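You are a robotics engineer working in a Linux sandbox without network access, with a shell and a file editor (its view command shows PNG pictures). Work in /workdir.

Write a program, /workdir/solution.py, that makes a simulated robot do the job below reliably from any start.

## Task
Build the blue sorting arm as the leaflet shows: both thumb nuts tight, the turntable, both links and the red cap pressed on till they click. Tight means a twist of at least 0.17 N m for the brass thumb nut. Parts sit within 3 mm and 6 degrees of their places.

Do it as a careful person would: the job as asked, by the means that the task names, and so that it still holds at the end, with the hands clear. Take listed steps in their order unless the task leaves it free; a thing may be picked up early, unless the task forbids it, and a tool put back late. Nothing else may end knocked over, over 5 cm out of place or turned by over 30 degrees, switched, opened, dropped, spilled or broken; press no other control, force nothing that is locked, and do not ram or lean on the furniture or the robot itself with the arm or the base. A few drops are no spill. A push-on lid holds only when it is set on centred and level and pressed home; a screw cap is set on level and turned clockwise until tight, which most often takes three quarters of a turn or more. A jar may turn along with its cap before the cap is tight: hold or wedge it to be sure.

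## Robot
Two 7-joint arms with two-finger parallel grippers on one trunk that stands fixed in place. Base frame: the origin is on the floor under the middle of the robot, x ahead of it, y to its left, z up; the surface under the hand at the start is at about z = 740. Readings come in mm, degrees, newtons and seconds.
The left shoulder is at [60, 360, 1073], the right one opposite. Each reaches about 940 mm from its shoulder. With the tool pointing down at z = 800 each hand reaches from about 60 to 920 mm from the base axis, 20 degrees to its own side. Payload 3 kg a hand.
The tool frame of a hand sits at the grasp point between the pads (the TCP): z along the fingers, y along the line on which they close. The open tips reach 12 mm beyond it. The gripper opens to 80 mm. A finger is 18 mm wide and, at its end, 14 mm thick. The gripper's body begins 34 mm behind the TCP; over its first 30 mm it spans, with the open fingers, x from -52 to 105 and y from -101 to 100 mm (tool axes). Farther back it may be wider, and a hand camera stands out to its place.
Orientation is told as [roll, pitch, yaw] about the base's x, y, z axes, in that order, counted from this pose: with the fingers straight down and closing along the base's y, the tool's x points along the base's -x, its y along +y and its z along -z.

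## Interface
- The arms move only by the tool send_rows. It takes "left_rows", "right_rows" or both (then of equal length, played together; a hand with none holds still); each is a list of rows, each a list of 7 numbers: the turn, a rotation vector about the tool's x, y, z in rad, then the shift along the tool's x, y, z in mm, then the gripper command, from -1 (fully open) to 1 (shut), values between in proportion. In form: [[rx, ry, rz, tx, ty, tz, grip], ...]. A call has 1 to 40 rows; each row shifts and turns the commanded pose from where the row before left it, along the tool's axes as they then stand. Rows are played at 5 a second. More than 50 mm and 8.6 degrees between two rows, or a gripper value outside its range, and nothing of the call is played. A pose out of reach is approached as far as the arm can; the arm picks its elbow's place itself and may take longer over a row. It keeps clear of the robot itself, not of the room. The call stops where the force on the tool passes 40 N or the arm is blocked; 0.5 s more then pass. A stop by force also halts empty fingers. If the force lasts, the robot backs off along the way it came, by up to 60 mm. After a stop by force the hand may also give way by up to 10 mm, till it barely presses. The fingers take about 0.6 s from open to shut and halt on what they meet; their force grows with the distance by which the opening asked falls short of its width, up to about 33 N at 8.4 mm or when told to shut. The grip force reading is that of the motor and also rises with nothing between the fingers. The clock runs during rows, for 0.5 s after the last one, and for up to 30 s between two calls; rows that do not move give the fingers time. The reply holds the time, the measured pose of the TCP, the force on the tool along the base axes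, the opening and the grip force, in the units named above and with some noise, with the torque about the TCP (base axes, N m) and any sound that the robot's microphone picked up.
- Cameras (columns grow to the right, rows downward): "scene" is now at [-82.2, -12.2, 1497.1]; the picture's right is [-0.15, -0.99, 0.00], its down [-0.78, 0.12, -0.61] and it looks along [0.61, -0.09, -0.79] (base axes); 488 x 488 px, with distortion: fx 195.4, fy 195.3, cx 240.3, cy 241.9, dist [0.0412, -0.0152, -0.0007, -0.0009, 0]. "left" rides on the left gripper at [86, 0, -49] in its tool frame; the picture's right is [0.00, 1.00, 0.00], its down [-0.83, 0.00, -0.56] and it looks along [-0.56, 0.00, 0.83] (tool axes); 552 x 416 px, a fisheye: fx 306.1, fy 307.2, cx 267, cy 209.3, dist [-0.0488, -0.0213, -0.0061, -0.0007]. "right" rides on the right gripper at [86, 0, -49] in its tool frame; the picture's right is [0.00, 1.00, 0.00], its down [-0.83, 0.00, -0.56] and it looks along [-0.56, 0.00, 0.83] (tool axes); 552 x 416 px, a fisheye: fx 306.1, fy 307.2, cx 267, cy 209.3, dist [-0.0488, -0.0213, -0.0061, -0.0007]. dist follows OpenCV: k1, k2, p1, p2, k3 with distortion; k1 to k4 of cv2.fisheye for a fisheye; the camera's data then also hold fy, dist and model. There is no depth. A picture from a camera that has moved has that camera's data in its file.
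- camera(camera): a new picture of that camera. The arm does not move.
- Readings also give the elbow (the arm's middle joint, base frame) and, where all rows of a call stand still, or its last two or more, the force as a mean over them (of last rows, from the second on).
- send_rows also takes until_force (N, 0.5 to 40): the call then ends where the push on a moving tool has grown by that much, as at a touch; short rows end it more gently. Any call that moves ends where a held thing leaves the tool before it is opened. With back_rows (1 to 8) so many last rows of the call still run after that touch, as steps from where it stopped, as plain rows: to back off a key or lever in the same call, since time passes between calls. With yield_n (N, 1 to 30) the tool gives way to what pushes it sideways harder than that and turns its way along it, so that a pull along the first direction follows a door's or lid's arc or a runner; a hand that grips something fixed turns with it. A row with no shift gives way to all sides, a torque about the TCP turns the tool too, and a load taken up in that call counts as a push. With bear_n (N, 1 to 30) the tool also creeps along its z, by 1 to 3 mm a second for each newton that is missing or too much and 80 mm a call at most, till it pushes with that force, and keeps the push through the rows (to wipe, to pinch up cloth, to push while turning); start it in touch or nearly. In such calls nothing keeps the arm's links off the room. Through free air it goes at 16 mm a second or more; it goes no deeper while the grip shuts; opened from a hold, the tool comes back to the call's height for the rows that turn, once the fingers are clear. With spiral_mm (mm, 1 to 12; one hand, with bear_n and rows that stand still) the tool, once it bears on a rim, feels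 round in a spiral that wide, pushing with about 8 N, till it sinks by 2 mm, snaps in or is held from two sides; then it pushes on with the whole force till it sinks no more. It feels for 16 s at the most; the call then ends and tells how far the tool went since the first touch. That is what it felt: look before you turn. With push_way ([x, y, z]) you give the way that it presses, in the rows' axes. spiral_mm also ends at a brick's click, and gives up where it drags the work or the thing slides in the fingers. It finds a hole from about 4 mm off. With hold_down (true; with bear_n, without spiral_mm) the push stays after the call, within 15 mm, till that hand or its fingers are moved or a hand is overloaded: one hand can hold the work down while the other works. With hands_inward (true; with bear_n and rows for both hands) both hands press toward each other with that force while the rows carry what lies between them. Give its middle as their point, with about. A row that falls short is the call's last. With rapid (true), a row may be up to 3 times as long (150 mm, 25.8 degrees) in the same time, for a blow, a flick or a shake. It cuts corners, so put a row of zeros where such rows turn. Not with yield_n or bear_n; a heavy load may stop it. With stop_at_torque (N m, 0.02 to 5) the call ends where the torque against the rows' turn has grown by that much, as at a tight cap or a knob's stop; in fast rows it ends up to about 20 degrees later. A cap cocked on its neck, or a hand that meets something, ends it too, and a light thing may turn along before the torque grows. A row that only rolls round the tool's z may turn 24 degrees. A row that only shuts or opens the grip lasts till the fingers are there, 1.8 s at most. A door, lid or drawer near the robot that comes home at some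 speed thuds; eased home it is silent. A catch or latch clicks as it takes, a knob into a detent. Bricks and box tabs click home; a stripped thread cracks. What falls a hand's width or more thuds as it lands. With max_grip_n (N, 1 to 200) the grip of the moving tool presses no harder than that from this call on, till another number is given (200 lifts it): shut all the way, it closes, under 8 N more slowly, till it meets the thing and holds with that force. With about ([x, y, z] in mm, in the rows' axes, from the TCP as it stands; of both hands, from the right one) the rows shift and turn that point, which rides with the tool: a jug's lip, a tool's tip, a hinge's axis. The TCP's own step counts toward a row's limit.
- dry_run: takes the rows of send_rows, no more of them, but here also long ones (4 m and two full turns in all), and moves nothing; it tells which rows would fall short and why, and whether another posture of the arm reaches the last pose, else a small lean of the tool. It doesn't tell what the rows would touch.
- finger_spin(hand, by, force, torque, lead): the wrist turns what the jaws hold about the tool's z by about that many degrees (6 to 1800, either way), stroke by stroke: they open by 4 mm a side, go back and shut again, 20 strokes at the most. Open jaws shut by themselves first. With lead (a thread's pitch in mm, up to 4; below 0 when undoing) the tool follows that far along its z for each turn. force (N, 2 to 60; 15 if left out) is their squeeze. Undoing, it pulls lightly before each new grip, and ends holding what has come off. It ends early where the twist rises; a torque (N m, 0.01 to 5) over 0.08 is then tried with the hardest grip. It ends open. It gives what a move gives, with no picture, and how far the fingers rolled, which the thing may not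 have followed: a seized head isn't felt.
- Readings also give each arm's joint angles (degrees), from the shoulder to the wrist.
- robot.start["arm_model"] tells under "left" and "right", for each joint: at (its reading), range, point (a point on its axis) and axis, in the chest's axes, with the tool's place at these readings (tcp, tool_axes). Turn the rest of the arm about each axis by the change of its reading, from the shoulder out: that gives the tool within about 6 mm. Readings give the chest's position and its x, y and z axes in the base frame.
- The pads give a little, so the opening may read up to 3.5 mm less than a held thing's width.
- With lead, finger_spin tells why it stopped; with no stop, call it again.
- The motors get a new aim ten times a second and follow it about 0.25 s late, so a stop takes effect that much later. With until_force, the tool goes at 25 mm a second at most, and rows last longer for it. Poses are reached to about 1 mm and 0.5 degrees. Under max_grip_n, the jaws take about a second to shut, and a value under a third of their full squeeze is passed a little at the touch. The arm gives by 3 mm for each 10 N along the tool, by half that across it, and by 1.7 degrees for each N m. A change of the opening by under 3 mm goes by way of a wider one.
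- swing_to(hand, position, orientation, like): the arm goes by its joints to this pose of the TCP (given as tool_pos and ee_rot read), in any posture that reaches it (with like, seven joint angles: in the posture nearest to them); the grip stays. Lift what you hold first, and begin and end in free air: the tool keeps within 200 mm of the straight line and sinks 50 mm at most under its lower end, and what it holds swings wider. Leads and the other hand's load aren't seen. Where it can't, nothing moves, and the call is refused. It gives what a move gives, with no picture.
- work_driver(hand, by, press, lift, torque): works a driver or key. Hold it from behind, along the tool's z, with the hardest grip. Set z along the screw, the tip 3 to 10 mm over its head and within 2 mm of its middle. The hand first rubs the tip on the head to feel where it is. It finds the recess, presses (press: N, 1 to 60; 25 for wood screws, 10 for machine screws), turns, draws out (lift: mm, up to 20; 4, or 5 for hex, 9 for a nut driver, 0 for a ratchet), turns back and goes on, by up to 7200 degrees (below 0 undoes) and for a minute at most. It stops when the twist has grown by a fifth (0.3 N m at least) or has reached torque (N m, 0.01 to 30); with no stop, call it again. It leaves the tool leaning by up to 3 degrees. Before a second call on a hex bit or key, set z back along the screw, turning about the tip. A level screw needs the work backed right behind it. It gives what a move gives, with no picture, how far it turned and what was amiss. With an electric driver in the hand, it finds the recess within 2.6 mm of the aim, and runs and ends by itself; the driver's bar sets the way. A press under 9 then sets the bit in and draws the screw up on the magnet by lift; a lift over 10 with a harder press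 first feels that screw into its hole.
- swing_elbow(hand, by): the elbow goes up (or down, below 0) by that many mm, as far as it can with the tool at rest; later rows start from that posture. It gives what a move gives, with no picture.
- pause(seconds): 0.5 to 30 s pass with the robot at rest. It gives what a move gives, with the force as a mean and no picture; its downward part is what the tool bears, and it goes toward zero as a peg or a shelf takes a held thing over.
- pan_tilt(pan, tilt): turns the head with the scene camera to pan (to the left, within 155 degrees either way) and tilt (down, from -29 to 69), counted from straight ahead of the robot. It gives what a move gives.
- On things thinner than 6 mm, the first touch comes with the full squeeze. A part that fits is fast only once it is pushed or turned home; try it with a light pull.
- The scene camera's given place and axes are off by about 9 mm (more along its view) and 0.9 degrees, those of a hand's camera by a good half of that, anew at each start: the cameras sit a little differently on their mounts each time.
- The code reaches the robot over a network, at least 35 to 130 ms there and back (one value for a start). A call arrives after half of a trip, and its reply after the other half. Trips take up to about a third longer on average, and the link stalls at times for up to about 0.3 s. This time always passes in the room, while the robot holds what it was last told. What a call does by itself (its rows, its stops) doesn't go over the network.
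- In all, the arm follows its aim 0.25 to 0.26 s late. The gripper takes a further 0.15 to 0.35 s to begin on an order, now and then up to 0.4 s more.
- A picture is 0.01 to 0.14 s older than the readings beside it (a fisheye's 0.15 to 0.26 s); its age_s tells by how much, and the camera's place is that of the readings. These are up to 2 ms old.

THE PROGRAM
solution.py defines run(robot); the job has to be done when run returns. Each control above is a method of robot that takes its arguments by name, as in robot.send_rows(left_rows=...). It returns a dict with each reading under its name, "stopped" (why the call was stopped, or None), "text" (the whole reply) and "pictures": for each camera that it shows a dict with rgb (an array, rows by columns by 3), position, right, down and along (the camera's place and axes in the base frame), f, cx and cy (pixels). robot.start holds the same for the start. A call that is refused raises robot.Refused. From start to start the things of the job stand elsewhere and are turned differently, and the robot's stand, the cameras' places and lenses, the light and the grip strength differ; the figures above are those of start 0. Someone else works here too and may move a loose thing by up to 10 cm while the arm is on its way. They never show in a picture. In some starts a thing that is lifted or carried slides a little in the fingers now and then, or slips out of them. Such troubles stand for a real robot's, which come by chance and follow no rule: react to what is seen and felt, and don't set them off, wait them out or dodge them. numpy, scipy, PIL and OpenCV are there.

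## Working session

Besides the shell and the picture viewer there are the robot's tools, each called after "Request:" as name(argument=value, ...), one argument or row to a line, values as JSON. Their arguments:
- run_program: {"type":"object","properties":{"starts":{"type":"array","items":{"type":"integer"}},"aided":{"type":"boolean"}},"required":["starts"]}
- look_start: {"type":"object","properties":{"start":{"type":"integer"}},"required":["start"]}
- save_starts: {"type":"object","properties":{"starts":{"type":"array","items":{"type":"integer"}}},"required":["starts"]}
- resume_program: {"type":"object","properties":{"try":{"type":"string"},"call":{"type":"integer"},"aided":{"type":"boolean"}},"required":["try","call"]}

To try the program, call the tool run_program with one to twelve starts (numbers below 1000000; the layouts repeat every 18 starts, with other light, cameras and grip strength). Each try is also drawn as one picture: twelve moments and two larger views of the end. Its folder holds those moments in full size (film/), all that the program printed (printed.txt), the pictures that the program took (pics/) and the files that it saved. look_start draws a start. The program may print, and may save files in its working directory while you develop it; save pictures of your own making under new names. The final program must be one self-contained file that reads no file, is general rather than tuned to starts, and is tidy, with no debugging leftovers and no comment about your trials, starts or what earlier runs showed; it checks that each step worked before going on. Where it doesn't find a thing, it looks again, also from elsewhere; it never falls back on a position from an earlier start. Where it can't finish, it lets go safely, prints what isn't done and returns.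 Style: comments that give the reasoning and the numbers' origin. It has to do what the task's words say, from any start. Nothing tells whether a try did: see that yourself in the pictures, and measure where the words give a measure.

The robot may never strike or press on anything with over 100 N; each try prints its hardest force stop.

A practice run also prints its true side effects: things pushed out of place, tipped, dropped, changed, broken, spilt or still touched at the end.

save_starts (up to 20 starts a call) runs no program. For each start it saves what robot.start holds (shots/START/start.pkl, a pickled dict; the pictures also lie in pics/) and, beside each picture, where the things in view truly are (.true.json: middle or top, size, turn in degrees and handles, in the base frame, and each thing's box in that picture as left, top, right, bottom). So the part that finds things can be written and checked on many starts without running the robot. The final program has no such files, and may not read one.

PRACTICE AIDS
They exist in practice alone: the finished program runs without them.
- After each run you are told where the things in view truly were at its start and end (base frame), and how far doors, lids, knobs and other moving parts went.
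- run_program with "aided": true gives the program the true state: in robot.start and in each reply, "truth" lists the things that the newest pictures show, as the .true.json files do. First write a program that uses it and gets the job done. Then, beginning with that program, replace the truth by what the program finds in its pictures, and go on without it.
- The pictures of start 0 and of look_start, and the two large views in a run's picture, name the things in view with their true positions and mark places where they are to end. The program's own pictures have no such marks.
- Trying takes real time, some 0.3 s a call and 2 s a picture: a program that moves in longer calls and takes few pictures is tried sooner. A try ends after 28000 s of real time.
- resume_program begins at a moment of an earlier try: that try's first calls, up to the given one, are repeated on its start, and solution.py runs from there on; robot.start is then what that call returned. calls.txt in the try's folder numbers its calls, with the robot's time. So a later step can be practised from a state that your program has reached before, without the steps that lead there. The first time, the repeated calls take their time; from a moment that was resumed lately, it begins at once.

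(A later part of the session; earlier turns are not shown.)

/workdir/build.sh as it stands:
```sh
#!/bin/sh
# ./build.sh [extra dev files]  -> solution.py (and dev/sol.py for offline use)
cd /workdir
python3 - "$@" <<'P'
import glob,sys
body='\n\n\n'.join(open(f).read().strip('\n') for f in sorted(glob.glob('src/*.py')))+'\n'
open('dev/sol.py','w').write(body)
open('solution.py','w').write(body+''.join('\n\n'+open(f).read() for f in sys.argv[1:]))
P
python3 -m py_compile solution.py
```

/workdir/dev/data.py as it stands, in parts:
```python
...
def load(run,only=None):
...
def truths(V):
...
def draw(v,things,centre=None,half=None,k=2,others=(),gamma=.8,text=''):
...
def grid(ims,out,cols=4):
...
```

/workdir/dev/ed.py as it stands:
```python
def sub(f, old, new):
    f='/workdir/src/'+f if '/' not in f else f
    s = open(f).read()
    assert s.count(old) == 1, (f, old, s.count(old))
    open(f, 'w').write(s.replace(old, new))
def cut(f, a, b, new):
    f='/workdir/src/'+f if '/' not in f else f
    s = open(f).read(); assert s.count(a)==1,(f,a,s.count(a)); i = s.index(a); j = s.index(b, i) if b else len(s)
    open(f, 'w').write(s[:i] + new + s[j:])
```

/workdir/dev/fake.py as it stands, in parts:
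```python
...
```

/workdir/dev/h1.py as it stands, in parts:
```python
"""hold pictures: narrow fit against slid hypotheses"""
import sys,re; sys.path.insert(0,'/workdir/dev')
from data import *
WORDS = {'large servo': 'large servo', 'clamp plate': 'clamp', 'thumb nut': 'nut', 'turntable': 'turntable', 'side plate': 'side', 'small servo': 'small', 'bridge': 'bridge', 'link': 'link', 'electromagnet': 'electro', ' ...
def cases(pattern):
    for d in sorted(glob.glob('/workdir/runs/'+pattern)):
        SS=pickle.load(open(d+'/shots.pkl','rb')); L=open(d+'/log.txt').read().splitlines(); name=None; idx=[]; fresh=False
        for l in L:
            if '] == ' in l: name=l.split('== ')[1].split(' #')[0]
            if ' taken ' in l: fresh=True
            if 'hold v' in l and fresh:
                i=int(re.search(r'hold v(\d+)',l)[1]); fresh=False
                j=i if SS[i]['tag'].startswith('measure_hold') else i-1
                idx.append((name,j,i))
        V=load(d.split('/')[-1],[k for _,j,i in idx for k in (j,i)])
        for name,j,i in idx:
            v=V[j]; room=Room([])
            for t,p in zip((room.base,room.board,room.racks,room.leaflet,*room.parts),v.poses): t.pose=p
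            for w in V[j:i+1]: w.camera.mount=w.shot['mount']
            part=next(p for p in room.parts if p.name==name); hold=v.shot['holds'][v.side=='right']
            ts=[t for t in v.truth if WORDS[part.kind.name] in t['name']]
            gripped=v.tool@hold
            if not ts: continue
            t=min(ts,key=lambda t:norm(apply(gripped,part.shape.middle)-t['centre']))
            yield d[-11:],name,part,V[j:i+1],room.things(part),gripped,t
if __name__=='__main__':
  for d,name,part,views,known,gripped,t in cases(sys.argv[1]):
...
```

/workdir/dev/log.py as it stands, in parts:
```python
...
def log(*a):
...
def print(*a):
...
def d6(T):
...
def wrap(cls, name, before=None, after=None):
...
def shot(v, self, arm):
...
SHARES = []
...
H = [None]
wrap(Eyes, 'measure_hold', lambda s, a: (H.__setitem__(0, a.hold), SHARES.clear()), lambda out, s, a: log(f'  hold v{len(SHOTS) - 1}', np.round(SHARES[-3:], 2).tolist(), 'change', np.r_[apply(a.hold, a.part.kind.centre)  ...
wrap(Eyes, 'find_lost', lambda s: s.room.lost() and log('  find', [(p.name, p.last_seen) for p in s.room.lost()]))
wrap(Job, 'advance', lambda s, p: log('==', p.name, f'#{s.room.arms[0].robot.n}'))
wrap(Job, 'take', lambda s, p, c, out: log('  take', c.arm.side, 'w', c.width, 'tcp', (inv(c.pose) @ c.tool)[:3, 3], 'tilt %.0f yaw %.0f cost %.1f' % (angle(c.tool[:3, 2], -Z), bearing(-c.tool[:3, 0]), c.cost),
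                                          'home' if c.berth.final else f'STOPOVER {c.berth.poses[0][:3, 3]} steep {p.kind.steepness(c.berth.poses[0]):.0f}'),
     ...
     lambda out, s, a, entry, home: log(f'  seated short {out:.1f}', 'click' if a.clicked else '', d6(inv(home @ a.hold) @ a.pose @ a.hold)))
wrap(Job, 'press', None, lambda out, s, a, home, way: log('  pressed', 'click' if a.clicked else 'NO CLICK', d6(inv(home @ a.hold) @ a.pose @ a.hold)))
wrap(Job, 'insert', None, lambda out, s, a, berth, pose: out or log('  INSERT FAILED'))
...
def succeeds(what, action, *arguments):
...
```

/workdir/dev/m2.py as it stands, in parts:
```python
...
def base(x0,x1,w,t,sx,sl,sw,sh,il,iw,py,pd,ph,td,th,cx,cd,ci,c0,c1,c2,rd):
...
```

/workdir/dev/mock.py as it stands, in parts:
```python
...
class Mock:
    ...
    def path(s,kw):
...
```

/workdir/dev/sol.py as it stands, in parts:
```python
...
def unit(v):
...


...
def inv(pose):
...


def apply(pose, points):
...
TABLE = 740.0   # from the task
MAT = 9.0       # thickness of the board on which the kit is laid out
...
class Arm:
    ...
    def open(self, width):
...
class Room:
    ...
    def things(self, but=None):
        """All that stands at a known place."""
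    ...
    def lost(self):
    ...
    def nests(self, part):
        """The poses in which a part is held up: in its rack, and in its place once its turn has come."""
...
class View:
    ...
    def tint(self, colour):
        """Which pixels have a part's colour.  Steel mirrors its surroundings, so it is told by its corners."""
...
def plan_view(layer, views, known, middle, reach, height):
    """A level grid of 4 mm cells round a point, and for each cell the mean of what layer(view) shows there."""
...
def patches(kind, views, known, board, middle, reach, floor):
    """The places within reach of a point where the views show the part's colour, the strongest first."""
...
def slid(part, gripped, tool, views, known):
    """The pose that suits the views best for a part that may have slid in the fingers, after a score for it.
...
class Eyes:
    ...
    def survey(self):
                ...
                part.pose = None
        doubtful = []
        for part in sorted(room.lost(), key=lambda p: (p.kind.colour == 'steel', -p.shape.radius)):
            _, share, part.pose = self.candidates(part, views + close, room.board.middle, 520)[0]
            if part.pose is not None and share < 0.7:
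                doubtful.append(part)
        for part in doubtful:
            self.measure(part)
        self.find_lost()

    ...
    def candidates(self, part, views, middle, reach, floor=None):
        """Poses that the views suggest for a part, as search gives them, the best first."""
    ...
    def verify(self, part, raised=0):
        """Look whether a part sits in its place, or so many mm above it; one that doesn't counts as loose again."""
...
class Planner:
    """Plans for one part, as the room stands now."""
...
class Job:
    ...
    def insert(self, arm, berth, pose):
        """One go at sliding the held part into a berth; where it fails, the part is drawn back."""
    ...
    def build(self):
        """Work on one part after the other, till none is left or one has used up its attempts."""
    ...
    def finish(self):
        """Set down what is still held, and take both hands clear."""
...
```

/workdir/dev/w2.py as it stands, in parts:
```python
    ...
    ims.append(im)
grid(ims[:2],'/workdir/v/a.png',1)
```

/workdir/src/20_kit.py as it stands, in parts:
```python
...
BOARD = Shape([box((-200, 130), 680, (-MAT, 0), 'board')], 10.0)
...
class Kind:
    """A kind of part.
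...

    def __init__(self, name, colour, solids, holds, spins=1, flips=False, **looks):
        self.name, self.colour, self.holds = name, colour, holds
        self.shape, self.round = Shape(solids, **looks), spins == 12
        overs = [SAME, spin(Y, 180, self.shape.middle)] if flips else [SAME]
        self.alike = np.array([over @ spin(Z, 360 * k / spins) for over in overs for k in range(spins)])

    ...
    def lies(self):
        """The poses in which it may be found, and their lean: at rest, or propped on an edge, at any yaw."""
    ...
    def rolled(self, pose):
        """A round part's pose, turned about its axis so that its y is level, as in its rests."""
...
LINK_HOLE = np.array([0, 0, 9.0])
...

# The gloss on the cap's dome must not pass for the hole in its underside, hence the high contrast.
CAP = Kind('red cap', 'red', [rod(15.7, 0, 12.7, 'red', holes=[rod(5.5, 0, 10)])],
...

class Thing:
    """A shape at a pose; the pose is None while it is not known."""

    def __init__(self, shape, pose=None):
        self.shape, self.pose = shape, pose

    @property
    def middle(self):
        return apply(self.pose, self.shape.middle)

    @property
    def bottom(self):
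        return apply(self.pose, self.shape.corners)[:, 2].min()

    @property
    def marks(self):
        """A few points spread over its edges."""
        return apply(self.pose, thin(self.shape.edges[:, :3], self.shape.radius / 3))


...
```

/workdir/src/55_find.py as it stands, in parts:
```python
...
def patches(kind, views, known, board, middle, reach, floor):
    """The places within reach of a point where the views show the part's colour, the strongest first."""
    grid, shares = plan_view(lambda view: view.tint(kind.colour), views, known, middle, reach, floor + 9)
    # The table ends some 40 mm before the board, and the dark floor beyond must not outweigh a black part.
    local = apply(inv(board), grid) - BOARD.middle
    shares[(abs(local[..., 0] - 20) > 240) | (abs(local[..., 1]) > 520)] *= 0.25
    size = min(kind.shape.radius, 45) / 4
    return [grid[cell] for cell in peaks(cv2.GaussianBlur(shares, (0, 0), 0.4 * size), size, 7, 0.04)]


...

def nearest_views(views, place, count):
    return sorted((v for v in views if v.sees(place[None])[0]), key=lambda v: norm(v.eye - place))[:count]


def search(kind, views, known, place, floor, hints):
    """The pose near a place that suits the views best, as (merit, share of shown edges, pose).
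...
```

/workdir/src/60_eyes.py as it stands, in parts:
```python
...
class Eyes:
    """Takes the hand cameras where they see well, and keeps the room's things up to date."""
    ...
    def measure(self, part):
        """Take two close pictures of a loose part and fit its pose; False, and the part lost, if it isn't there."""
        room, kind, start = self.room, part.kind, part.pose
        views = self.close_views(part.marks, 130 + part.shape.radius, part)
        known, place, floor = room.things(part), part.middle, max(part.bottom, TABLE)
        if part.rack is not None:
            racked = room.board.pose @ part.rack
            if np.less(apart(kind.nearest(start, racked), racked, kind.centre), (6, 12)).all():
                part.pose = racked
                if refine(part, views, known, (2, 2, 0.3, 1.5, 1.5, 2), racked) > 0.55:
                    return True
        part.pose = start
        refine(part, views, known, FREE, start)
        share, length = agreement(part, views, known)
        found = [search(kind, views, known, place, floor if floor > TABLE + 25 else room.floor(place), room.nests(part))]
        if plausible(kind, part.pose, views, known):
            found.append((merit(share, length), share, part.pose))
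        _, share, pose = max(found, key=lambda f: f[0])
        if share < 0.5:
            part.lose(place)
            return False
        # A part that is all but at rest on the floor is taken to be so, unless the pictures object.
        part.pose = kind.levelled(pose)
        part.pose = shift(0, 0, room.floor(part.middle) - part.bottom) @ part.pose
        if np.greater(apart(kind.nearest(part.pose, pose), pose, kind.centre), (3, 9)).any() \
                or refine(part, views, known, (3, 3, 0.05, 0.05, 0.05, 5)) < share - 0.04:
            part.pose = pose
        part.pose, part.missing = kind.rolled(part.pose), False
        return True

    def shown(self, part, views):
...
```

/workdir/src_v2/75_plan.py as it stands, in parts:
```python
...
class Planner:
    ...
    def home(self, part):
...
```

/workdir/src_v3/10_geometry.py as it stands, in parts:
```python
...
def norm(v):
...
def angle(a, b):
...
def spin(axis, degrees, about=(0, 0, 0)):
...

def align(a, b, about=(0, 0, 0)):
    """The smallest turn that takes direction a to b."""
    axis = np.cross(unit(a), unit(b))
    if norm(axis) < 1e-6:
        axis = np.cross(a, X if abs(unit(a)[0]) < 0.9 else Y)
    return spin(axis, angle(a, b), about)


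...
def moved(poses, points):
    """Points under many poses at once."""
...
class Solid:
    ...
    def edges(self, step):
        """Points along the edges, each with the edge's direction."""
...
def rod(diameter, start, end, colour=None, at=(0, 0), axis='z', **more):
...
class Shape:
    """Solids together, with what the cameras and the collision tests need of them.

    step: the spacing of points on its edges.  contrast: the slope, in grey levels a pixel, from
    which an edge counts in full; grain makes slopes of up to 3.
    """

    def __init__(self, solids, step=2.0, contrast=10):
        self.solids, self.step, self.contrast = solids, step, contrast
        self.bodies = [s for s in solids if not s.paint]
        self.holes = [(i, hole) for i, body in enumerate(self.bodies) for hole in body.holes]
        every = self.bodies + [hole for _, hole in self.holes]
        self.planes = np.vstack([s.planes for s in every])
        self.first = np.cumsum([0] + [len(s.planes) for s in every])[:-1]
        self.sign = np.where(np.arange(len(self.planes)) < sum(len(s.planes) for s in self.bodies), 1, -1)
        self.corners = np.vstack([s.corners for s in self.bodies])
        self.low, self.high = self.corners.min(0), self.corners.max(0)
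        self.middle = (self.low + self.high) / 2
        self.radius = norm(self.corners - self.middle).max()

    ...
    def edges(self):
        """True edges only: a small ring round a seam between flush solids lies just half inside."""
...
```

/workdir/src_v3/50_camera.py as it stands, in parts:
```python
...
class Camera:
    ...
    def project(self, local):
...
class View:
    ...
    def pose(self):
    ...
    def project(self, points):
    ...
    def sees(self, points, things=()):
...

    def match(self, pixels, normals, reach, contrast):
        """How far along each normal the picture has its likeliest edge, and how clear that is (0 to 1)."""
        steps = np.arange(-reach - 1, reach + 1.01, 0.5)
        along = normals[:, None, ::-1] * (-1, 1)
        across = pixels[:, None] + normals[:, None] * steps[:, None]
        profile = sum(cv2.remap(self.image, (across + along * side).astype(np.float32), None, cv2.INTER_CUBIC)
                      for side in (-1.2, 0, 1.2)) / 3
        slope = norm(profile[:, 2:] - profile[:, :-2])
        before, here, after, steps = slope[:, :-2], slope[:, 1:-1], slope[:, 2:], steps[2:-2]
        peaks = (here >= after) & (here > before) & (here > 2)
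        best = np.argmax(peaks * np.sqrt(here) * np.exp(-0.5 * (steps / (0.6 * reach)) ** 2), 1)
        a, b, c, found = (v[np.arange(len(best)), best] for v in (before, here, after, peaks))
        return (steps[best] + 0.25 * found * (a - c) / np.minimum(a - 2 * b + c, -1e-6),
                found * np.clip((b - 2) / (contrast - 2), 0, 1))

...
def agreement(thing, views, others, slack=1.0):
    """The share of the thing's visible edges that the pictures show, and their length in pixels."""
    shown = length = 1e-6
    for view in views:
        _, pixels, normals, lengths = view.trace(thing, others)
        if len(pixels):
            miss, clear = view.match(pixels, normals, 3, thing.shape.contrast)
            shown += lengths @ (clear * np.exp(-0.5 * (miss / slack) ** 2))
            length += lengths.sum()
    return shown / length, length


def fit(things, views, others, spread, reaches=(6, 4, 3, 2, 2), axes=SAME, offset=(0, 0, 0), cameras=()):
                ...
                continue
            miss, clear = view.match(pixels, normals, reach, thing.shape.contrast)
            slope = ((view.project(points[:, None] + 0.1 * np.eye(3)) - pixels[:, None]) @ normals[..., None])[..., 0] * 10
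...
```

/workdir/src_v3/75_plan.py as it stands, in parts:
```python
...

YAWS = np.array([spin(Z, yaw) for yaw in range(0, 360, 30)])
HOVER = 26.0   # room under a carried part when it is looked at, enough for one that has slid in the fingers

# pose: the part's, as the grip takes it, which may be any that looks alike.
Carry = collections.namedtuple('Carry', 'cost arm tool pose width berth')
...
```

```bash
cd /workdir && cat > /tmp/e5.py <<'E'
import sys; sys.path.insert(0,'/workdir/dev')
from ed import *
cut('20_kit.py',"# The gloss on the cap's dome",'class Thing:','''# The gloss on the cap's top makes edges like those of the hole in its underside, so that is told by its shade.
CAP = Kind('red cap', 'red', [rod(15.7, 0, 12.7, 'red')], [((0, 0, 7), Y, 16, 0), ((0, 0, 6.5), Z, 13.4, 3)], spins=12)


''')
sub('20_kit.py','spins=1, flips=False, **looks):','spins=1, flips=False, step=2.0):')
sub('20_kit.py','Shape(solids, **looks)','Shape(solids, step)')
cut('10_geometry.py','''    """Solids together, with what''','''        self.bodies = [s for s''','''    """Solids together, with what the cameras and the collision tests need; step is the spacing of points on edges."""

    def __init__(self, solids, step=2.0):
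        self.solids, self.step = solids, step
''')
sub('50_camera.py','''    def match(self, pixels, normals, reach, contrast):
        """How far along each normal the picture has its likeliest edge, and how clear that is (0 to 1)."""''','''    def match(self, pixels, normals, reach):
        """How far along each normal the picture has its likeliest edge, and how clear that is (0 to 1).

        Grain makes slopes of 2 or 3 grey levels a pixel; from 10 on, an edge counts in full.
        """''')
sub('50_camera.py','np.clip((b - 2) / (contrast - 2), 0, 1)','np.clip((b - 2) / 8, 0, 1)')
sub('50_camera.py','view.match(pixels, normals, 3, thing.shape.contrast)','view.match(pixels, normals, 3)')
sub('50_camera.py','view.match(pixels, normals, reach, thing.shape.contrast)','view.match(pixels, normals, reach)')
sub('55_find.py','''def nearest_views(views, place, count):''','''def hole_votes(pose, views, known):
    """For each view that faces an end of the cap: positive if it speaks for the hole being where the pose has it.

    The hole has an eighth less red than the ring round it, or still less; the top has as much.
    """
    ring, votes = YAWS[:, :3, 0], []
    for view, (sign, height) in itertools.product(views, ((1, 0), (-1, CAP.shape.high[2]))):
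        points = moved(pose, np.array([radius * ring + height * Z for radius in (1.3, 5)]))
        if angle(-sign * pose[:3, 2], view.eye - points[0, 0]) < 68 and view.sees(points[1], known).all():
            middle, rim = cv2.remap(view.image, view.project(points).astype(np.float32), None, cv2.INTER_LINEAR)[..., 0].mean(1)
            votes.append(sign * np.clip(1 - middle / rim - 0.06, -0.1, 0.1))
    return votes


def nearest_views(views, place, count):''')
sub('75_plan.py','YAWS = np.array([spin(Z, yaw) for yaw in range(0, 360, 30)])\n','')
sub('10_geometry.py','''def align(a, b''','''YAWS = np.array([spin(Z, yaw) for yaw in range(0, 360, 30)])


def align(a, b''')
sub('60_eyes.py','''        part.pose, part.missing = kind.rolled(part.pose), False
        return True
''','''        if kind is CAP:
            self.tell_ends(part, views)
        part.pose, part.missing = kind.rolled(part.pose), False
        return True

    def tell_ends(self, cap, views):
        """The cap's outline is the same both ways up; look till an end shows which way it lies."""
        known = self.room.things(cap)
        while abs(sum(hole_votes(cap.pose, views, known))) < 0.05 and len(views) < 5:
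            views = self.close_views(cap.marks, 130, cap, 1, views)
        if sum(hole_votes(cap.pose, views, known)) < 0:
            cap.pose = cap.pose @ spin(Y, 180, cap.shape.middle)
''')
E
python3 /tmp/e5.py && ./build.sh && cat > dev/k1.py <<'E'
"""replay Eyes.measure offline on logged pictures: python3 k1.py RUNPATTERN NAME"""
import sys,re; sys.path.insert(0,'/workdir/dev')
from data import *
from h1 import WORDS
class NoMore(Exception): pass
def replays(pattern,word):
    for d in sorted(glob.glob('/workdir/runs/'+pattern)):
        SS=pickle.load(open(d+'/shots.pkl','rb')); idx=[]
        for l in open(d+'/log.txt'):
            m=re.search(r'measure v(\d+) (.*?) (True|False)',l)
            if m and word in m[2]: idx.append((int(m[1]),m[2]))
        V=load(d.split('/')[-1],[k for i,_ in idx for k in (i-1,i)])
        for i,name in idx:
            views=V[i-1:i+1]; room=Room([])
            for t,p in zip((room.base,room.board,room.racks,room.leaflet,*room.parts),views[1].poses): t.pose=p
            for p,f in zip(room.parts,views[1].shot.get('flags') or []): p.fitted,p.fast=f
            for w in views: w.camera.mount=w.shot['mount']
            part=next(p for p in room.parts if p.name==name)
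            if part.pose is None: continue
            e=Eyes.__new__(Eyes); e.room=room; e.extra=0
            def close_views(*a,e=e,views=views,**k):
                if len(a)>4: e.extra+=1; return a[4]+[a[4][0]]
                return views
            e.close_views=close_views
            yield d[-11:],i,e,part,views
if __name__=='__main__':
    import sol; ims=[]
    for d,i,e,part,views in replays(sys.argv[1],sys.argv[2]):
        t0=time.time(); ok=e.measure(part)
        if not ok: print(d,i,'NOT FOUND'); continue
        known=e.room.things(part); ts=[t for t in views[1].truth or [] if WORDS[part.kind.name] in t['name']]
        t=min(ts,key=lambda t:norm(part.middle-t['centre'])) if ts else None
        print(d,i,'%.2f'%agreement(part,views,known)[0],t and (part.middle-t['centre']).round(1),'tilt %.0f'%angle(part.pose[:3,2],Z),t and t['tilt'],part.kind is CAP and np.round(hole_votes(part.pose,views,known),2),'extra' if e.extra else '','%.1f'%(time.time()-t0),flush=True)
        if part.kind is CAP and 30<angle(part.pose[:3,2],Z)<150:
            for v in views:
                im=draw(v,[],part.middle,22,4,text=d[-2:]); c=(v.project(part.pose[:3,3])-v.project(part.middle)+22)*4; cv2.circle(im,tuple(int(x) for x in c),3,(0,255,0),1); ims.append(im)
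    if ims: grid(ims,'/workdir/v/a.png',8)
E
export OMP_NUM_THREADS=1 OPENBLAS_NUM_THREADS=1; cd dev; timeout 560 python3 k1.py '02[08]_*' cap
```

```text
020_start18 129 0.91 [ 0.1  0.5 -1.2] tilt 0 0 [0.1 0.1]  1.3
020_start27 112 0.85 [ 0.6  0.4 -1.3] tilt 3 0 [0.09 0.1 ]  1.2
020_start32 131 0.88 [-0.3  0.2 -1.7] tilt 0 0 [0.06 0.05]  1.1
028_start22 138 0.88 [ 0.3 -0.4 -0.9] tilt 1 0 [0.08 0.07]  1.2
028_start24 119 0.83 [-0.2  0.3 -1.8] tilt 1 0 [0.1  0.06]  1.2
028_start26 115 0.90 [ 0.1 -0.2 -2.1] tilt 1 0 [0.06 0.09]  1.3
028_start28 176 0.90 [-0.   0.1  0.8] tilt 178 180 [0.1 0.1]  1.3
028_start28 180 0.89 [0.4 0.1 1.2] tilt 179 180 [0.1 0.1]  1.0
028_start28 186 0.92 [-0.1  0.7  0.7] tilt 179 180 [0.1 0.1]  0.9
028_start28 188 0.87 [-0.2  0.1  1.1] tilt 178 180 [0.1 0.1]  1.0
028_start28 192 0.83 [-0.1 -0.9  0.2] tilt 86 86 [0.09 0.1 ]  1.1
028_start28 202 0.80 [-0.5  0.1  0.7] tilt 178 180 [0.1 0.1]  1.2
028_start28 206 0.79 [ 0.7  1.  -0.2] tilt 90 88 [0.1]  1.2
028_start28 218 0.88 [ 0.1 -0.7  1. ] tilt 179 180 [0.1 0.1]  1.2
028_start28 222 0.75 [-1.   1.3 -0.1] tilt 90 88 [0.1]  1.0
028_start28 232 0.86 [ 0.3 -0.2  0.8] tilt 177 180 [0.1 0.1]  1.0
028_start28 237 0.71 [-0.9  0.7 -0.1] tilt 90 88 [0.1]  1.1
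028_start28 247 0.89 [-0.2  0.2  0.5] tilt 179 180 [0.1 0.1]  1.2
028_start28 251 0.74 [-0.2  0.9 -0.8] tilt 84 86 [0.1]  1.1
028_start29 177 0.92 [ 0.   0.8 -1.3] tilt 1 0 [0.06 0.07]  1.4
028_start30 136 0.92 [-0.7 -0.7 -1.8] tilt 1 0 [0.07 0.08]  1.2
028_start33 122 0.90 [-0.3  0.2 -0.6] tilt 0 0 [0.07 0.08]  1.1
028_start34 16 0.86 [ 0.7  0.  -0.5] tilt 90 87 [0.1 0.1]  1.1
028_start34 196 0.78 [0.3 0.2 0.1] tilt 88 87 [0.1]  1.1
028_start35 159 0.91 [-0.2  0.1 -1.3] tilt 1 0 [0.07 0.07]  1.2
```

View /workdir/v/a.png

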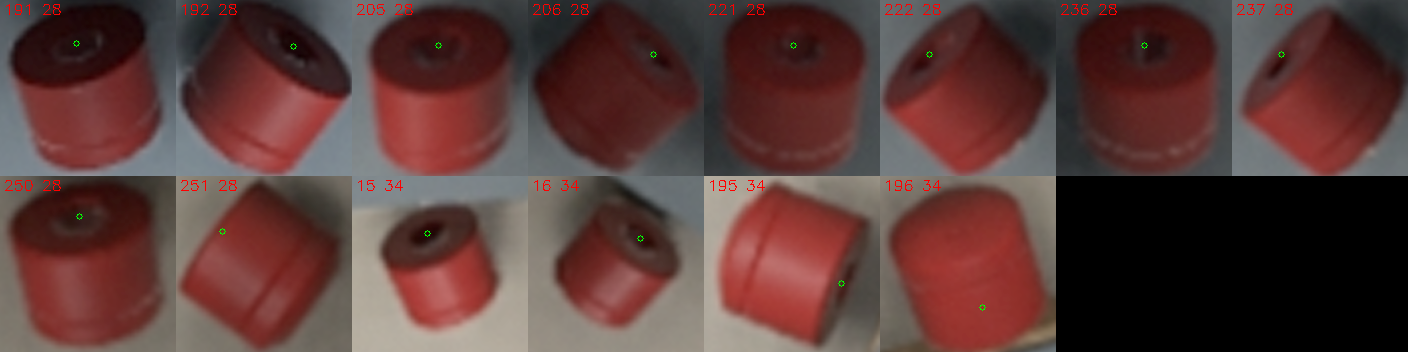

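```bash
cd /workdir && cat > dev/k2.py <<'E'
"""survey patches for a colour, offline"""
import sys,re; sys.path.insert(0,'/workdir/dev')
from data import *
from h1 import WORDS
import sol
def surveys(pattern):
    for d in sorted(glob.glob('/workdir/runs/'+pattern)):
        SS=pickle.load(open(d+'/shots.pkl','rb'))
        k=next(i for i,s in enumerate(SS) if s['tag'].startswith('close_views') or '/measure' in s['tag'] or 'find_lost' in s['tag'] or s['poses'][5] is not None)
        V=load(d.split('/')[-1],range(k+1)); room=Room([])
        for t,p in zip((room.base,room.board,room.racks,room.leaflet,*room.parts),V[k].poses): t.pose=p if getattr(t,'rack',1) is not None else None
        for s in SS[k:k+40]:
            for w in V[:k]:
                if w.side==s['side']: w.camera.mount=s['mount']
        e=Eyes.__new__(Eyes); e.room=room
        yield d[-11:],e,V[:k],truths(V[:k])
if __name__=='__main__':
    ims=[]
    for d,e,views,T in surveys(sys.argv[1]):
        room=e.room; part=next(p for p in room.parts if sys.argv[2] in p.name); B=room.base.pose[:3,3]
        ps=patches(part.kind,views,room.things(part),room.board.pose,room.board.middle,520,TABLE+MAT)
        t=[t for t in T if WORDS[part.kind.name] in t['name']][0]
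        print(d,len(views),'true',(t['centre']-B).round(),'rank',[i for i,p in enumerate(ps) if norm((p-t['centre'])[:2])<35],[(p-B)[:2].round().astype(int).tolist() for p in ps])
        if len(sys.argv)>3:
            g,s=plan_view(lambda v:v.tint(part.kind.colour),views,room.things(part),room.board.middle,520,TABLE+MAT+9)
            ims.append(np.dstack([np.clip(s*400,0,255).T[::-1,::-1]]*3))
    if ims: grid(ims,'/workdir/v/a.png',6)
E
export OMP_NUM_THREADS=1 OPENBLAS_NUM_THREADS=1; cd dev; timeout 560 python3 k2.py '028_*' 'large' 1
```

```text
028_start21 13 true [ -11. -124.   25.] rank [1] [[-243, 228], [-7, -124], [-243, 192], [-239, -204], [-243, 156], [-247, 260], [-247, 320]]
028_start22 13 true [-129.  110.   24.] rank [0, 3] [[-131, 112], [-243, 168], [-247, 480], [-103, 96], [-251, 512], [-247, 136], [-159, 128]]
028_start23 13 true [-238.  123.    1.] rank [1, 6] [[-231, 84], [-239, 148], [-243, 180], [-243, 216], [-243, 252], [-239, 8], [-243, 116]]
028_start24 13 true [-221.    4.   16.] rank [] [[-243, -152], [-243, -188], [-243, -224], [-239, -120], [-239, 188], [-247, -256], [-243, -88]]
028_start25 13 true [-66. 381.   1.] rank [] [[-239, -128], [-243, -160], [-235, -96], [-239, 200], [-235, 0], [-243, 232], [-231, -64]]
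028_start26 13 true [-79. 193.  25.] rank [0] [[-79, 196], [-243, -152], [-247, -212], [-243, -116], [-243, -244], [-239, -84], [-239, 184]]
028_start28 13 true [  -3. -118.   24.] rank [0] [[1, -112], [-247, 204], [-247, 360], [-247, 240], [-243, 172], [-243, 32], [-243, 76]]
028_start29 13 true [-87. 357.  21.] rank [0] [[-87, 356], [-243, -520], [-243, -484], [-239, 212], [-251, 516], [-239, -76], [-247, 484]]
028_start30 13 true [-148.  128.   25.] rank [0] [[-147, 132], [-239, -96], [-243, -232], [-235, -64], [-239, -4], [-243, -348], [-247, -500]]
028_start33 13 true [-142.  121.   24.] rank [0] [[-147, 124], [-239, 216], [-239, -100], [-243, -228], [-243, 184], [-243, 248], [-243, 500]]
028_start34 13 true [-137.  386.   15.] rank [] [[-243, 200], [-243, 236], [-239, 168], [-243, 360], [-239, 76], [-247, 268], [-239, -232]]
028_start35 13 true [-221.  269.   15.] rank [0, 1, 2] [[-219, 264], [-235, 292], [-247, 248], [-243, -152], [-239, 156], [-243, -360], [-239, -92]]
```

View /workdir/v/a.png

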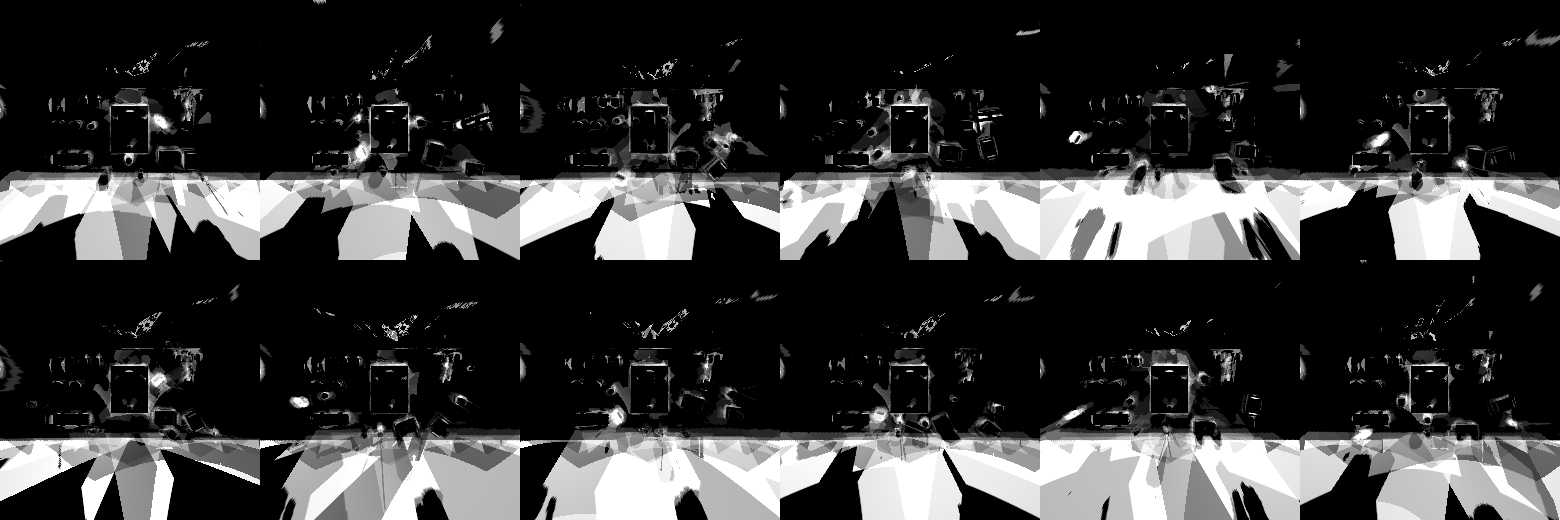

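```bash
cd /workdir && cat > /tmp/e6.py <<'E'
import sys; sys.path.insert(0,'/workdir/dev')
from ed import *
cut('55_find.py','    # The table ends some 40 mm before the board','    size = min(kind','''    # The table ends some 40 mm before the board.  The dark floor beyond makes a band along that
    # edge, far longer than a black part.
    if kind.colour == 'black':
        shares = cv2.morphologyEx(shares, cv2.MORPH_TOPHAT, np.ones((25, 1)))
    local = apply(inv(board), grid) - BOARD.middle
    shares[(abs(local[..., 0] - 20) > 240) | (abs(local[..., 1]) > 520)] *= 0.15
''')
E
python3 /tmp/e6.py && ./build.sh && export OMP_NUM_THREADS=1 OPENBLAS_NUM_THREADS=1; cd dev; timeout 560 python3 k2.py '028_*' 'large'; python3 k2.py '020_*' 'large'
```

```text
028_start21 13 true [ -11. -124.   25.] rank [0, 1] [[-3, -120], [-19, -148], [13, -92], [-143, 0], [65, -236], [21, -236], [53, 516]]
028_start22 13 true [-129.  110.   24.] rank [0, 1] [[-139, 112], [-107, 108], [-163, 136], [-7, -92], [13, 124], [-103, 76], [49, 516]]
028_start23 13 true [-238.  123.    1.] rank [] [[-211, 92], [-95, -296], [49, 516], [61, -236], [-139, -88], [-123, -280], [25, -232]]
028_start24 13 true [-221.    4.   16.] rank [1] [[-127, 92], [-207, -4], [97, -20], [49, 516], [-11, -292], [-131, 156], [13, -76]]
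028_start25 13 true [-66. 381.   1.] rank [0, 2] [[-63, 380], [-227, 76], [-67, 348], [-167, 112], [125, -168], [49, 516], [-171, 144]]
028_start26 13 true [-79. 193.  25.] rank [0, 2, 3] [[-75, 196], [-171, -132], [-99, 220], [-59, 168], [45, 516], [17, -236], [69, -232]]
028_start28 13 true [  -3. -118.   24.] rank [0, 2, 3] [[1, -112], [17, -84], [17, -140], [-27, -128], [41, -232], [-87, -88], [53, 516]]
028_start29 13 true [-87. 357.  21.] rank [0, 2] [[-87, 356], [41, 516], [-83, 388], [185, -12], [-235, -76], [57, -232], [-191, 36]]
028_start30 13 true [-148.  128.   25.] rank [0, 1, 4] [[-151, 132], [-119, 136], [45, 516], [-179, 148], [-135, 104], [57, -228], [-139, 164]]
028_start33 13 true [-142.  121.   24.] rank [0, 2, 5] [[-151, 124], [-155, 40], [-123, 108], [-167, 152], [45, 516], [-155, 92], [-159, -60]]
028_start34 13 true [-137.  386.   15.] rank [0, 1, 3] [[-135, 384], [-151, 412], [-239, -156], [-119, 356], [77, -232], [5, -88], [21, -232]]
028_start35 13 true [-221.  269.   15.] rank [0, 4] [[-211, 260], [-79, 88], [45, 516], [-167, -328], [-227, 288], [69, -228], [-143, 12]]
020_start18 13 true [-221.   11.   15.] rank [0, 3] [[-211, 16], [45, 516], [41, -164], [-243, 12], [-143, -28], [-123, -208], [13, -76]]
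020_start21 13 true [ -11. -124.   25.] rank [0, 3] [[-3, -124], [13, -96], [61, -236], [-27, -148], [-143, 0], [29, -232], [49, 516]]
020_start22 13 true [-129.  110.   24.] rank [0, 1] [[-139, 112], [-107, 108], [-155, 140], [13, 124], [-7, -92], [-15, -280], [-103, 76]]Traceback (most recent call last):
  File "/workdir/dev/k2.py", line 9, in surveys
    k=next(i for i,s in enumerate(SS) if s['tag'].startswith('close_views') or '/measure' in s['tag'] or 'find_lost' in s['tag'] or s['poses'][5] is not None)
StopIteration

The above exception was the direct cause of the following exception:

Traceback (most recent call last):
  File "/workdir/dev/k2.py", line 19, in <module>
    for d,e,views,T in surveys(sys.argv[1]):
                       ~~~~~~~^^^^^^^^^^^^^
RuntimeError: generator raised StopIteration
```

```bash
cd /workdir/dev && cat > k3.py <<'E'
from k2 import *
for d,e,views,T in surveys(sys.argv[1]):
    room=e.room; out=[]; t0=time.time()
    for p in sorted(room.lost(),key=lambda p:(p.kind.colour=='steel',-p.shape.radius)):
        _,share,p.pose=e.candidates(p,views,room.board.middle,520)[0]
        if p.pose is None: out.append(p.name[-7:]+' NONE'); continue
        ts=[t for t in T if WORDS[p.kind.name] in t['name']]
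        err=min(norm(p.middle-t['centre']) for t in ts) if ts else -1
        out.append('%s %.2f %.0f%s'%(p.name[-7:],share,err,' !!' if err>5 else ''))
    print(d,' | '.join(out),'%.0f'%(time.time()-t0),flush=True)
E
export OMP_NUM_THREADS=1 OPENBLAS_NUM_THREADS=1; (timeout 560 python3 k3.py '028_start2*' > /tmp/a.txt &) ; timeout 560 python3 k3.py '028_start3*'; sleep 150; cat /tmp/a.txt; timeout 300 python3 k1.py '028_start23' forearm
```

```text
028_start30 rntable 0.88 2 | bridge 0.90 1 | e servo 0.78 2 | en head 0.87 1 | umb nut 0.82 2 | umb nut 0.77 1 | red cap 0.84 1 | omagnet 0.77 2 69
028_start33 rntable 0.85 1 | bridge 0.85 1 | e servo 0.78 2 | en head 0.96 2 | umb nut 0.85 1 | umb nut 0.75 1 | red cap 0.94 1 | omagnet 0.80 1 67
028_start34 rntable 0.86 1 | bridge 0.92 1 | e servo 0.82 1 | en head 0.90 1 | umb nut 0.90 1 | umb nut 0.75 1 | red cap 0.76 2 | omagnet 0.77 2 65
028_start35 rntable 0.84 1 | bridge 0.93 1 | e servo 0.76 1 | en head 0.93 1 | umb nut 0.87 1 | umb nut 0.89 0 | red cap 0.95 1 | omagnet 0.82 1 71
028_start21 rntable 0.89 1 | bridge 0.88 1 | e servo 0.68 2 | en head 0.91 2 | umb nut 0.90 2 | umb nut 0.90 1 | red cap 0.94 8 !! | omagnet 0.82 2 69
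028_start22 rntable 0.86 0 | bridge 0.85 1 | e servo 0.79 2 | en head 0.90 1 | umb nut 0.82 1 | umb nut 0.67 7 !! | red cap 0.89 1 | omagnet 0.77 1 63
028_start23 rntable 0.68 9 !! | bridge 0.81 6 !! | e servo 0.57 494 !! | en head 0.80 8 !! | umb nut 0.75 6 !! | umb nut 0.70 5 | red cap 0.75 10 !! | omagnet 0.69 3 68
028_start24 rntable 0.87 1 | bridge 0.92 0 | e servo 0.52 361 !! | en head 0.94 2 | umb nut 0.89 1 | umb nut 0.86 2 | red cap 0.92 2 | omagnet 0.87 1 69
028_start25 rntable 0.76 1 | bridge 0.90 1 | e servo 0.79 1 | en head 0.88 2 | umb nut 0.63 2 | umb nut 0.87 1 | red cap 0.82 1 | omagnet 0.68 1 60
028_start26 rntable 0.80 1 | bridge 0.88 1 | e servo 0.80 2 | en head 0.90 1 | umb nut 0.92 1 | umb nut 0.66 4 | red cap 0.89 1 | omagnet 0.54 15 !! 60
028_start23 190 0.67 [ 0.6 -0.2  0.1] tilt 0 0 False  0.2
028_start23 196 0.71 [ 0.6 -0.3  0.5] tilt 0 0 False  2.7
028_start23 198 0.76 [-1.6 -0.2  1.7] tilt 2 0 False  2.6
028_start23 200 0.77 [-1.3 -0.3  1.2] tilt 2 0 False  2.4
028_start23 205 0.74 [-0.4 -1.3  3. ] tilt 3 0 False  2.4
028_start23 207 0.72 [-1.8 -0.7  0.7] tilt 2 0 False  2.4
028_start23 209 0.66 [-2.1 -0.3  0.7] tilt 2 0 False  2.5
028_start23 215 0.71 [-1.6 -0.2  1.3] tilt 2 0 False  2.4
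028_start23 217 0.75 [-1.5 -0.4  0.8] tilt 2 0 False  2.4
028_start23 219 0.75 [-1.6 -0.3  1.4] tilt 2 0 False  2.5
028_start23 221 0.75 [-1.3 -0.1  1.4] tilt 2 0 False  2.4
028_start23 223 0.74 [-1.5 -0.3  1.2] tilt 2 0 False  2.1
028_start23 225 0.74 [-1.4 -0.3  1.3] tilt 2 0 False  2.4
028_start23 227 0.75 [-1.4 -0.3  1.3] tilt 2 0 False  2.8
028_start23 229 0.75 [-1.6 -0.2  1.5] tilt 2 0 False  2.3
028_start23 231 0.75 [-1.3 -0.3  1. ] tilt 2 0 False  2.4
028_start23 233 0.74 [-1.2 -0.4  1.2] tilt 2 0 False  2.8
028_start23 235 0.74 [-1.5 -0.3  1.1] tilt 2 0 False  2.3
```

```bash
cd /workdir && for n in 23 24 25 34; do echo "-- $n"; sed -n '1,/== large servo/p' runs/028_start$n/log.txt | cut -c1-170 | grep -v "nut\|bridge\|turntable\|cap\|head"; done
```

```text
-- 23
[  26.2]       swing right True [ 17.  39.  22.  94.  27.  38. -86.] 
[  28.1]       swing right True [ 28.  22.   9. 122.  66.  11. -87.] 
[  59.8] base [669.8  55.1 748.7  -0.   -0.   -0. ] leaflet [162.5 -18.   -9.    0.   30.    1.5]
[  59.8]    large servo [ 456.2  178.7  749.3   89.7   -0.6 -114.5]
[  59.8]    electromagnet [ 607.6 -278.3  749.4   -0.2    0.9 -130. ]
[  59.8]    forearm [ 650.1 -180.8  756.6   -0.1   -1.1    0.6]
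[  59.8] == large servo #55
-- 24
[  27.6]       swing right True [  35.   45.    0.   73.   10.   77. -149.] 
[  55.2] base [619.8   5.3 748.2   0.   -0.1  -0. ] leaflet [193.4 -15.1  -9.   -0.   30.    5.2]
[  55.2]    large servo [411.1 -91.1 768.1 115.6   5.  -99.4]
[  55.2]    electromagnet [389.  -71.8 740.4  -2.8  -0.8  80. ]
[  55.2]    forearm [ 648.4 -387.7  757.3    0.7   25.3   97.8]
[  55.2] == large servo #48
-- 25
[  25.0]       swing right True [  19.   45.   20.   81.    3.   74. -123.] 
[  26.6]       swing right True [  37.   56.    1.   54.    9.  103. -162.] 
[  54.3]       swing left True [  11.   32.   20.  101.    5.   68. -133.] 
[  55.9]       swing left True [  31.   40.    1.   82.    6.   93. -170.] 
[  92.0]   measure v14 large servo False 0.32 None 
[ 111.0]   measure v18 electromagnet True 0.68 [ 646.5 -110.   748.5   -0.     0.     4.2] err [ 0.5  0.  -0.3] tilt 0/0 yaw 4/225
[ 111.0]   find [('large servo', array([333.5,  -8.3, 767.1]))]
[ 156.4]   measure v23 large servo False 0.37 None 
[ 162.0]   measure v25 large servo False 0.38 None 
[ 167.4]   measure v27 large servo False 0.35 None 
[ 214.0]   measure v33 large servo True 0.66 [433.4 421.  750.  -90.   -0.  -31.2] err [0.3 0.1 0. ] tilt 90/90 yaw -31/122
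[ 214.0] base [519.9  55.  748.8   0.   -0.   -0. ] leaflet [189.7  -2.8  -9.   -0.   30.   -5.2]
[ 214.0]    large servo [433.4 421.  750.  -90.   -0.  -31.2]
[ 214.0]    electromagnet [ 646.5 -110.   748.5   -0.     0.     4.2]
[ 214.0]    forearm [ 499.9 -179.7  757.5    0.3   -1.    -0. ]
[ 214.0] == large servo #127
-- 34
[  24.8]       swing right True [  36.   39.    1.   84.   11.   72. -147.] 
[  51.5]       swing left True [  12.   46.   22.   79.   -0.   76. -127.] 
[  53.3]       swing left True [  32.   56.    2.   53.    6.  105. -167.] 
[  91.1]   measure v14 large servo False 0.57 None 
[  97.9]   find [('large servo', array([343.3,  66.5, 760.1]))]
[ 127.2]   measure v21 large servo False 0.37 None 
[ 133.2]   measure v23 large servo False 0.39 None 
[ 167.8]   measure v29 large servo True 0.75 [437.8 382.4 740.    0.   -0.  117.7] err [ 0.2  0.3 -0.3] tilt 0/0 yaw 118/117
[ 167.8] base [569.9   5.1 748.7   0.1  -0.    0. ] leaflet [176.1  -3.1  -9.   -0.   30.    1.5]
[ 167.8]    large servo [437.8 382.4 740.    0.   -0.  117.7]
[ 167.8]    electromagnet [ 352.4   15.9  739.2   -0.2   -2.9 -169.7]
[ 167.8]    forearm [ 549.9 -230.5  757.7   -1.    -0.2   -0.4]
[ 167.8] == large servo #107
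```

```bash
cd /workdir && sed -n '/== large servo/,/== clamp/p' runs/028_start24/log.txt | cut -c1-170
```

```text
[  55.2] == large servo #48
[  91.7]       swing left True [  58.   45.    1.   79.   -1.   91. -180.] 
[  93.0]   measure v14 large servo True 0.43 [ 398.  -106.   763.7  119.9    0.4  -90.7] err [ -21.7 -124.7  -12.2] tilt 120/0 yaw -91/116
[  93.0]   take left w 54.0 tcp [10.  11.5 33.7] tilt 30 yaw 179 cost 6.6 STOPOVER [ 580.  -125.4  758.1] steep 90
[ 104.7]       shown large servo 0.08 1118
[ 104.7] PRINT large servo: 'NoneType' object is not subscriptable
[ 104.7] Error Traceback (most recent call last):
  File "solution.py", line 2302, in succeeds
    try: action(*arguments)
         ~~~~~~^^^^^^^^^^^^
  File "solution.py", line 2265, in g
    out = f(self, *a, **k)
  File "solution.py", line 2181, in advance
    self.attempt(part)
    ~~~~~~~~~~~~^^^^^^
  File "solution.py", line 2154, in attempt
    self.take(part, carry, planner.out)
    ~~~~~~~~~^^^^^^^^^^^^^^^^^^^^^^^^^^
  File "solution.py", line 2265, in g
    out = f(self, *a, **k)
  File "solution.py", line 1989, in take
    self.reach_for(arm, part, tool, width)
    ~~~~~~~~~~~~~~^^^^^^^^^^^^^^^^^^^^^^^^
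  File "solution.py", line 1974, in reach_for
    self.eyes.check(self.eyes.picture(arm), part)
    ~~~~~~~~~~~~~~~^^^^^^^^^^^^^^^^^^^^^^^^^^^^^^
  File "solution.py", line 1592, in check
    if other.pose is not None and not other.fitted and norm(other.middle - part.middle) < 170 \
                                                                           ^^^^^^^^^^^
  File "solution.py", line 482, in middle
    return apply(self.pose, self.shape.middle)
  File "solution.py", line 80, in apply
    return np.asarray(points) @ pose[:3, :3].T + pose[:3, 3]
                                ~~~~^^^^^^^^
TypeError: 'NoneType' object is not subscriptable

[ 104.7] == large servo #60
[ 104.7]   find [('large servo', array([ 377.3, -115.7,  751.8]))]
[ 109.9]       swing left True [ 51.  -4. -18. 140. -30.  42. -61.] 
[ 111.8]       swing left True [ 12. -21.  -8. 146. -14.  53. -43.] 
[ 113.7]       swing left True [-27. -38.   2. 153.   1.  65. -26.] 
[ 137.7]   measure v20 large servo True 0.67 [403.3  -0.  738.2   0.9  -0.6 116.1] err [ 0.4 -0.1 -1.9] tilt 1/0 yaw 116/116
[ 143.9]   measure v22 large servo True 0.66 [403.3  -0.1 738.5   0.9  -0.4 116.1] err [ 0.4 -0.1 -1.7] tilt 1/0 yaw 116/116
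[ 143.9]   take right w 20.0 tcp [10.  0. 32.] tilt 1 yaw 116 cost 0.7 home
[ 161.2]   taken o 19.5 miss [-0.1  0.  -0.2 -0.  -0.2  0. ]
[ 167.9]   hold v24 [0.64] change [-0.8 -0.2 -0.9  1.3 -1.5 -0.3] err [ 0.3  0.1 -1. ] tilt 2/1 yaw 1/0
[ 167.9]   seat at [619.8   5.3 757.   -0.    0.   -0. ] tilt 0 #99
[ 172.6]       #102 {'until_force': 3} [629.1   5.1 800.7] F [0.3 0.8 0. ] o 19.5 stopped in row 4 (right hand): touch  
[ 174.0]       #103 {'bear_n': 6} [629.2   5.3 800.5] F [-1.3 -1.3  6.1] o 19.5   
[ 177.7]       #104 {'bear_n': 6, 'spiral_mm': 3} [629.5   4.7 787.6] F [ 0.2  0.3 -0.4] o 19.5 stopped in row 4 (right hand): it sank and bears again, or is held fro  
[ 177.7]   seated short -0.3  [ 1.6 -0.2 -0.7  0.6 -2.4  0.1]
[ 190.4]   verify v26 True 0.75 [-0.5  0.8 -0.1  1.7  1.2 -0.5] err [-0.4  0.2 -1.5] tilt 2/0 yaw -0/0 base [619.7   5.2   0. ]
[ 190.4] == clamp plate #113
```

```bash
cd /workdir && python3 - <<'E'
import sys; sys.path.insert(0,'/workdir/dev')
from ed import *
f='/workdir/dev/log.py'
sub(f,"wrap(Eyes, 'measure_hold', lambda s, a: (H.__setitem__(0, a.hold), SHARES.clear()), lambda out, s, a: log(","wrap(Eyes, 'measure_hold', lambda s, a, t=0: (H.__setitem__(0, a.hold), SHARES.clear()), lambda out, s, a, t=0: log(")
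sub(f,"np.round(SHARES[-3:], 2).tolist()","np.round([SHARES[0], max(SHARES[-3:])], 2).tolist(), len(SHARES) > 4 and 'TWO' or ''")
sub(f,"wrap(Job, 'press', None, lambda out, s, a, home, way: log('  pressed', 'click' if a.clicked else 'NO CLICK', d6(inv(home @ a.hold) @ a.pose @ a.hold)))",
"""wrap(Job, 'press', None, lambda out, s, a, entry, home: log('  pressed', 'click' if a.clicked else 'NO CLICK', d6(inv(home @ a.hold) @ a.pose @ a.hold)))
PUSH = []
def pushed(out, s, a, entry, home):
    log('  pushed', 'click' if a.clicked else 'NO CLICK', ' '.join(PUSH[1:])); PUSH.clear()
def glided(out, a, pose, step=8, **k):
    if PUSH:
        d = apply(inv(PUSH[0][0]), apply(a.pose @ a.hold, LINK_HOLE)) - LINK_HOLE; way = PUSH[0][1]
        PUSH.append(('\\n         ' if step > 3 else '') + '%.1f,%.1f/%.1f%s' % (d @ PUSH[0][0][:3, :3].T @ way, d[2], -a.force @ way, '!' * a.clicked))
wrap(Job, 'push_on', lambda s, a, entry, home: (PUSH.clear(), PUSH.append((home @ a.hold, unit(home[:3, 3] - entry[:3, 3])))), pushed)
wrap(Arm, 'glide', None, glided)""")
E
cat > dev/x3.py <<'E'
def experiment(job):
    room = job.room; arm = next(a for a in room.arms if a.part); part = arm.part
    job.eyes.build_views = []
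    if succeeds('put', job.put, arm, [Planner(room, part).home]): job.eyes.verify(part)
    job.build(); job.finish()
    print([p.name for p in room.parts if not p.fitted])
E
python3 - <<'E'
import pickle
S=pickle.load(open('/workdir/runs/028_start28/shots.pkl','rb'))
print([(i,s['call'],s['tag']) for i,s in enumerate(S) if 495<s['call']<520])
E
```

```text
[(91, 497, 'look/measure'), (92, 500, 'reach_for/g'), (93, 508, 'measure_hold/bring')]
```

```bash
cd /workdir && python3 dev/resume.py 028_start28 93 dev/x3.py
```

```text
resume 028_start28 at call 508 measure_hold/bring
```

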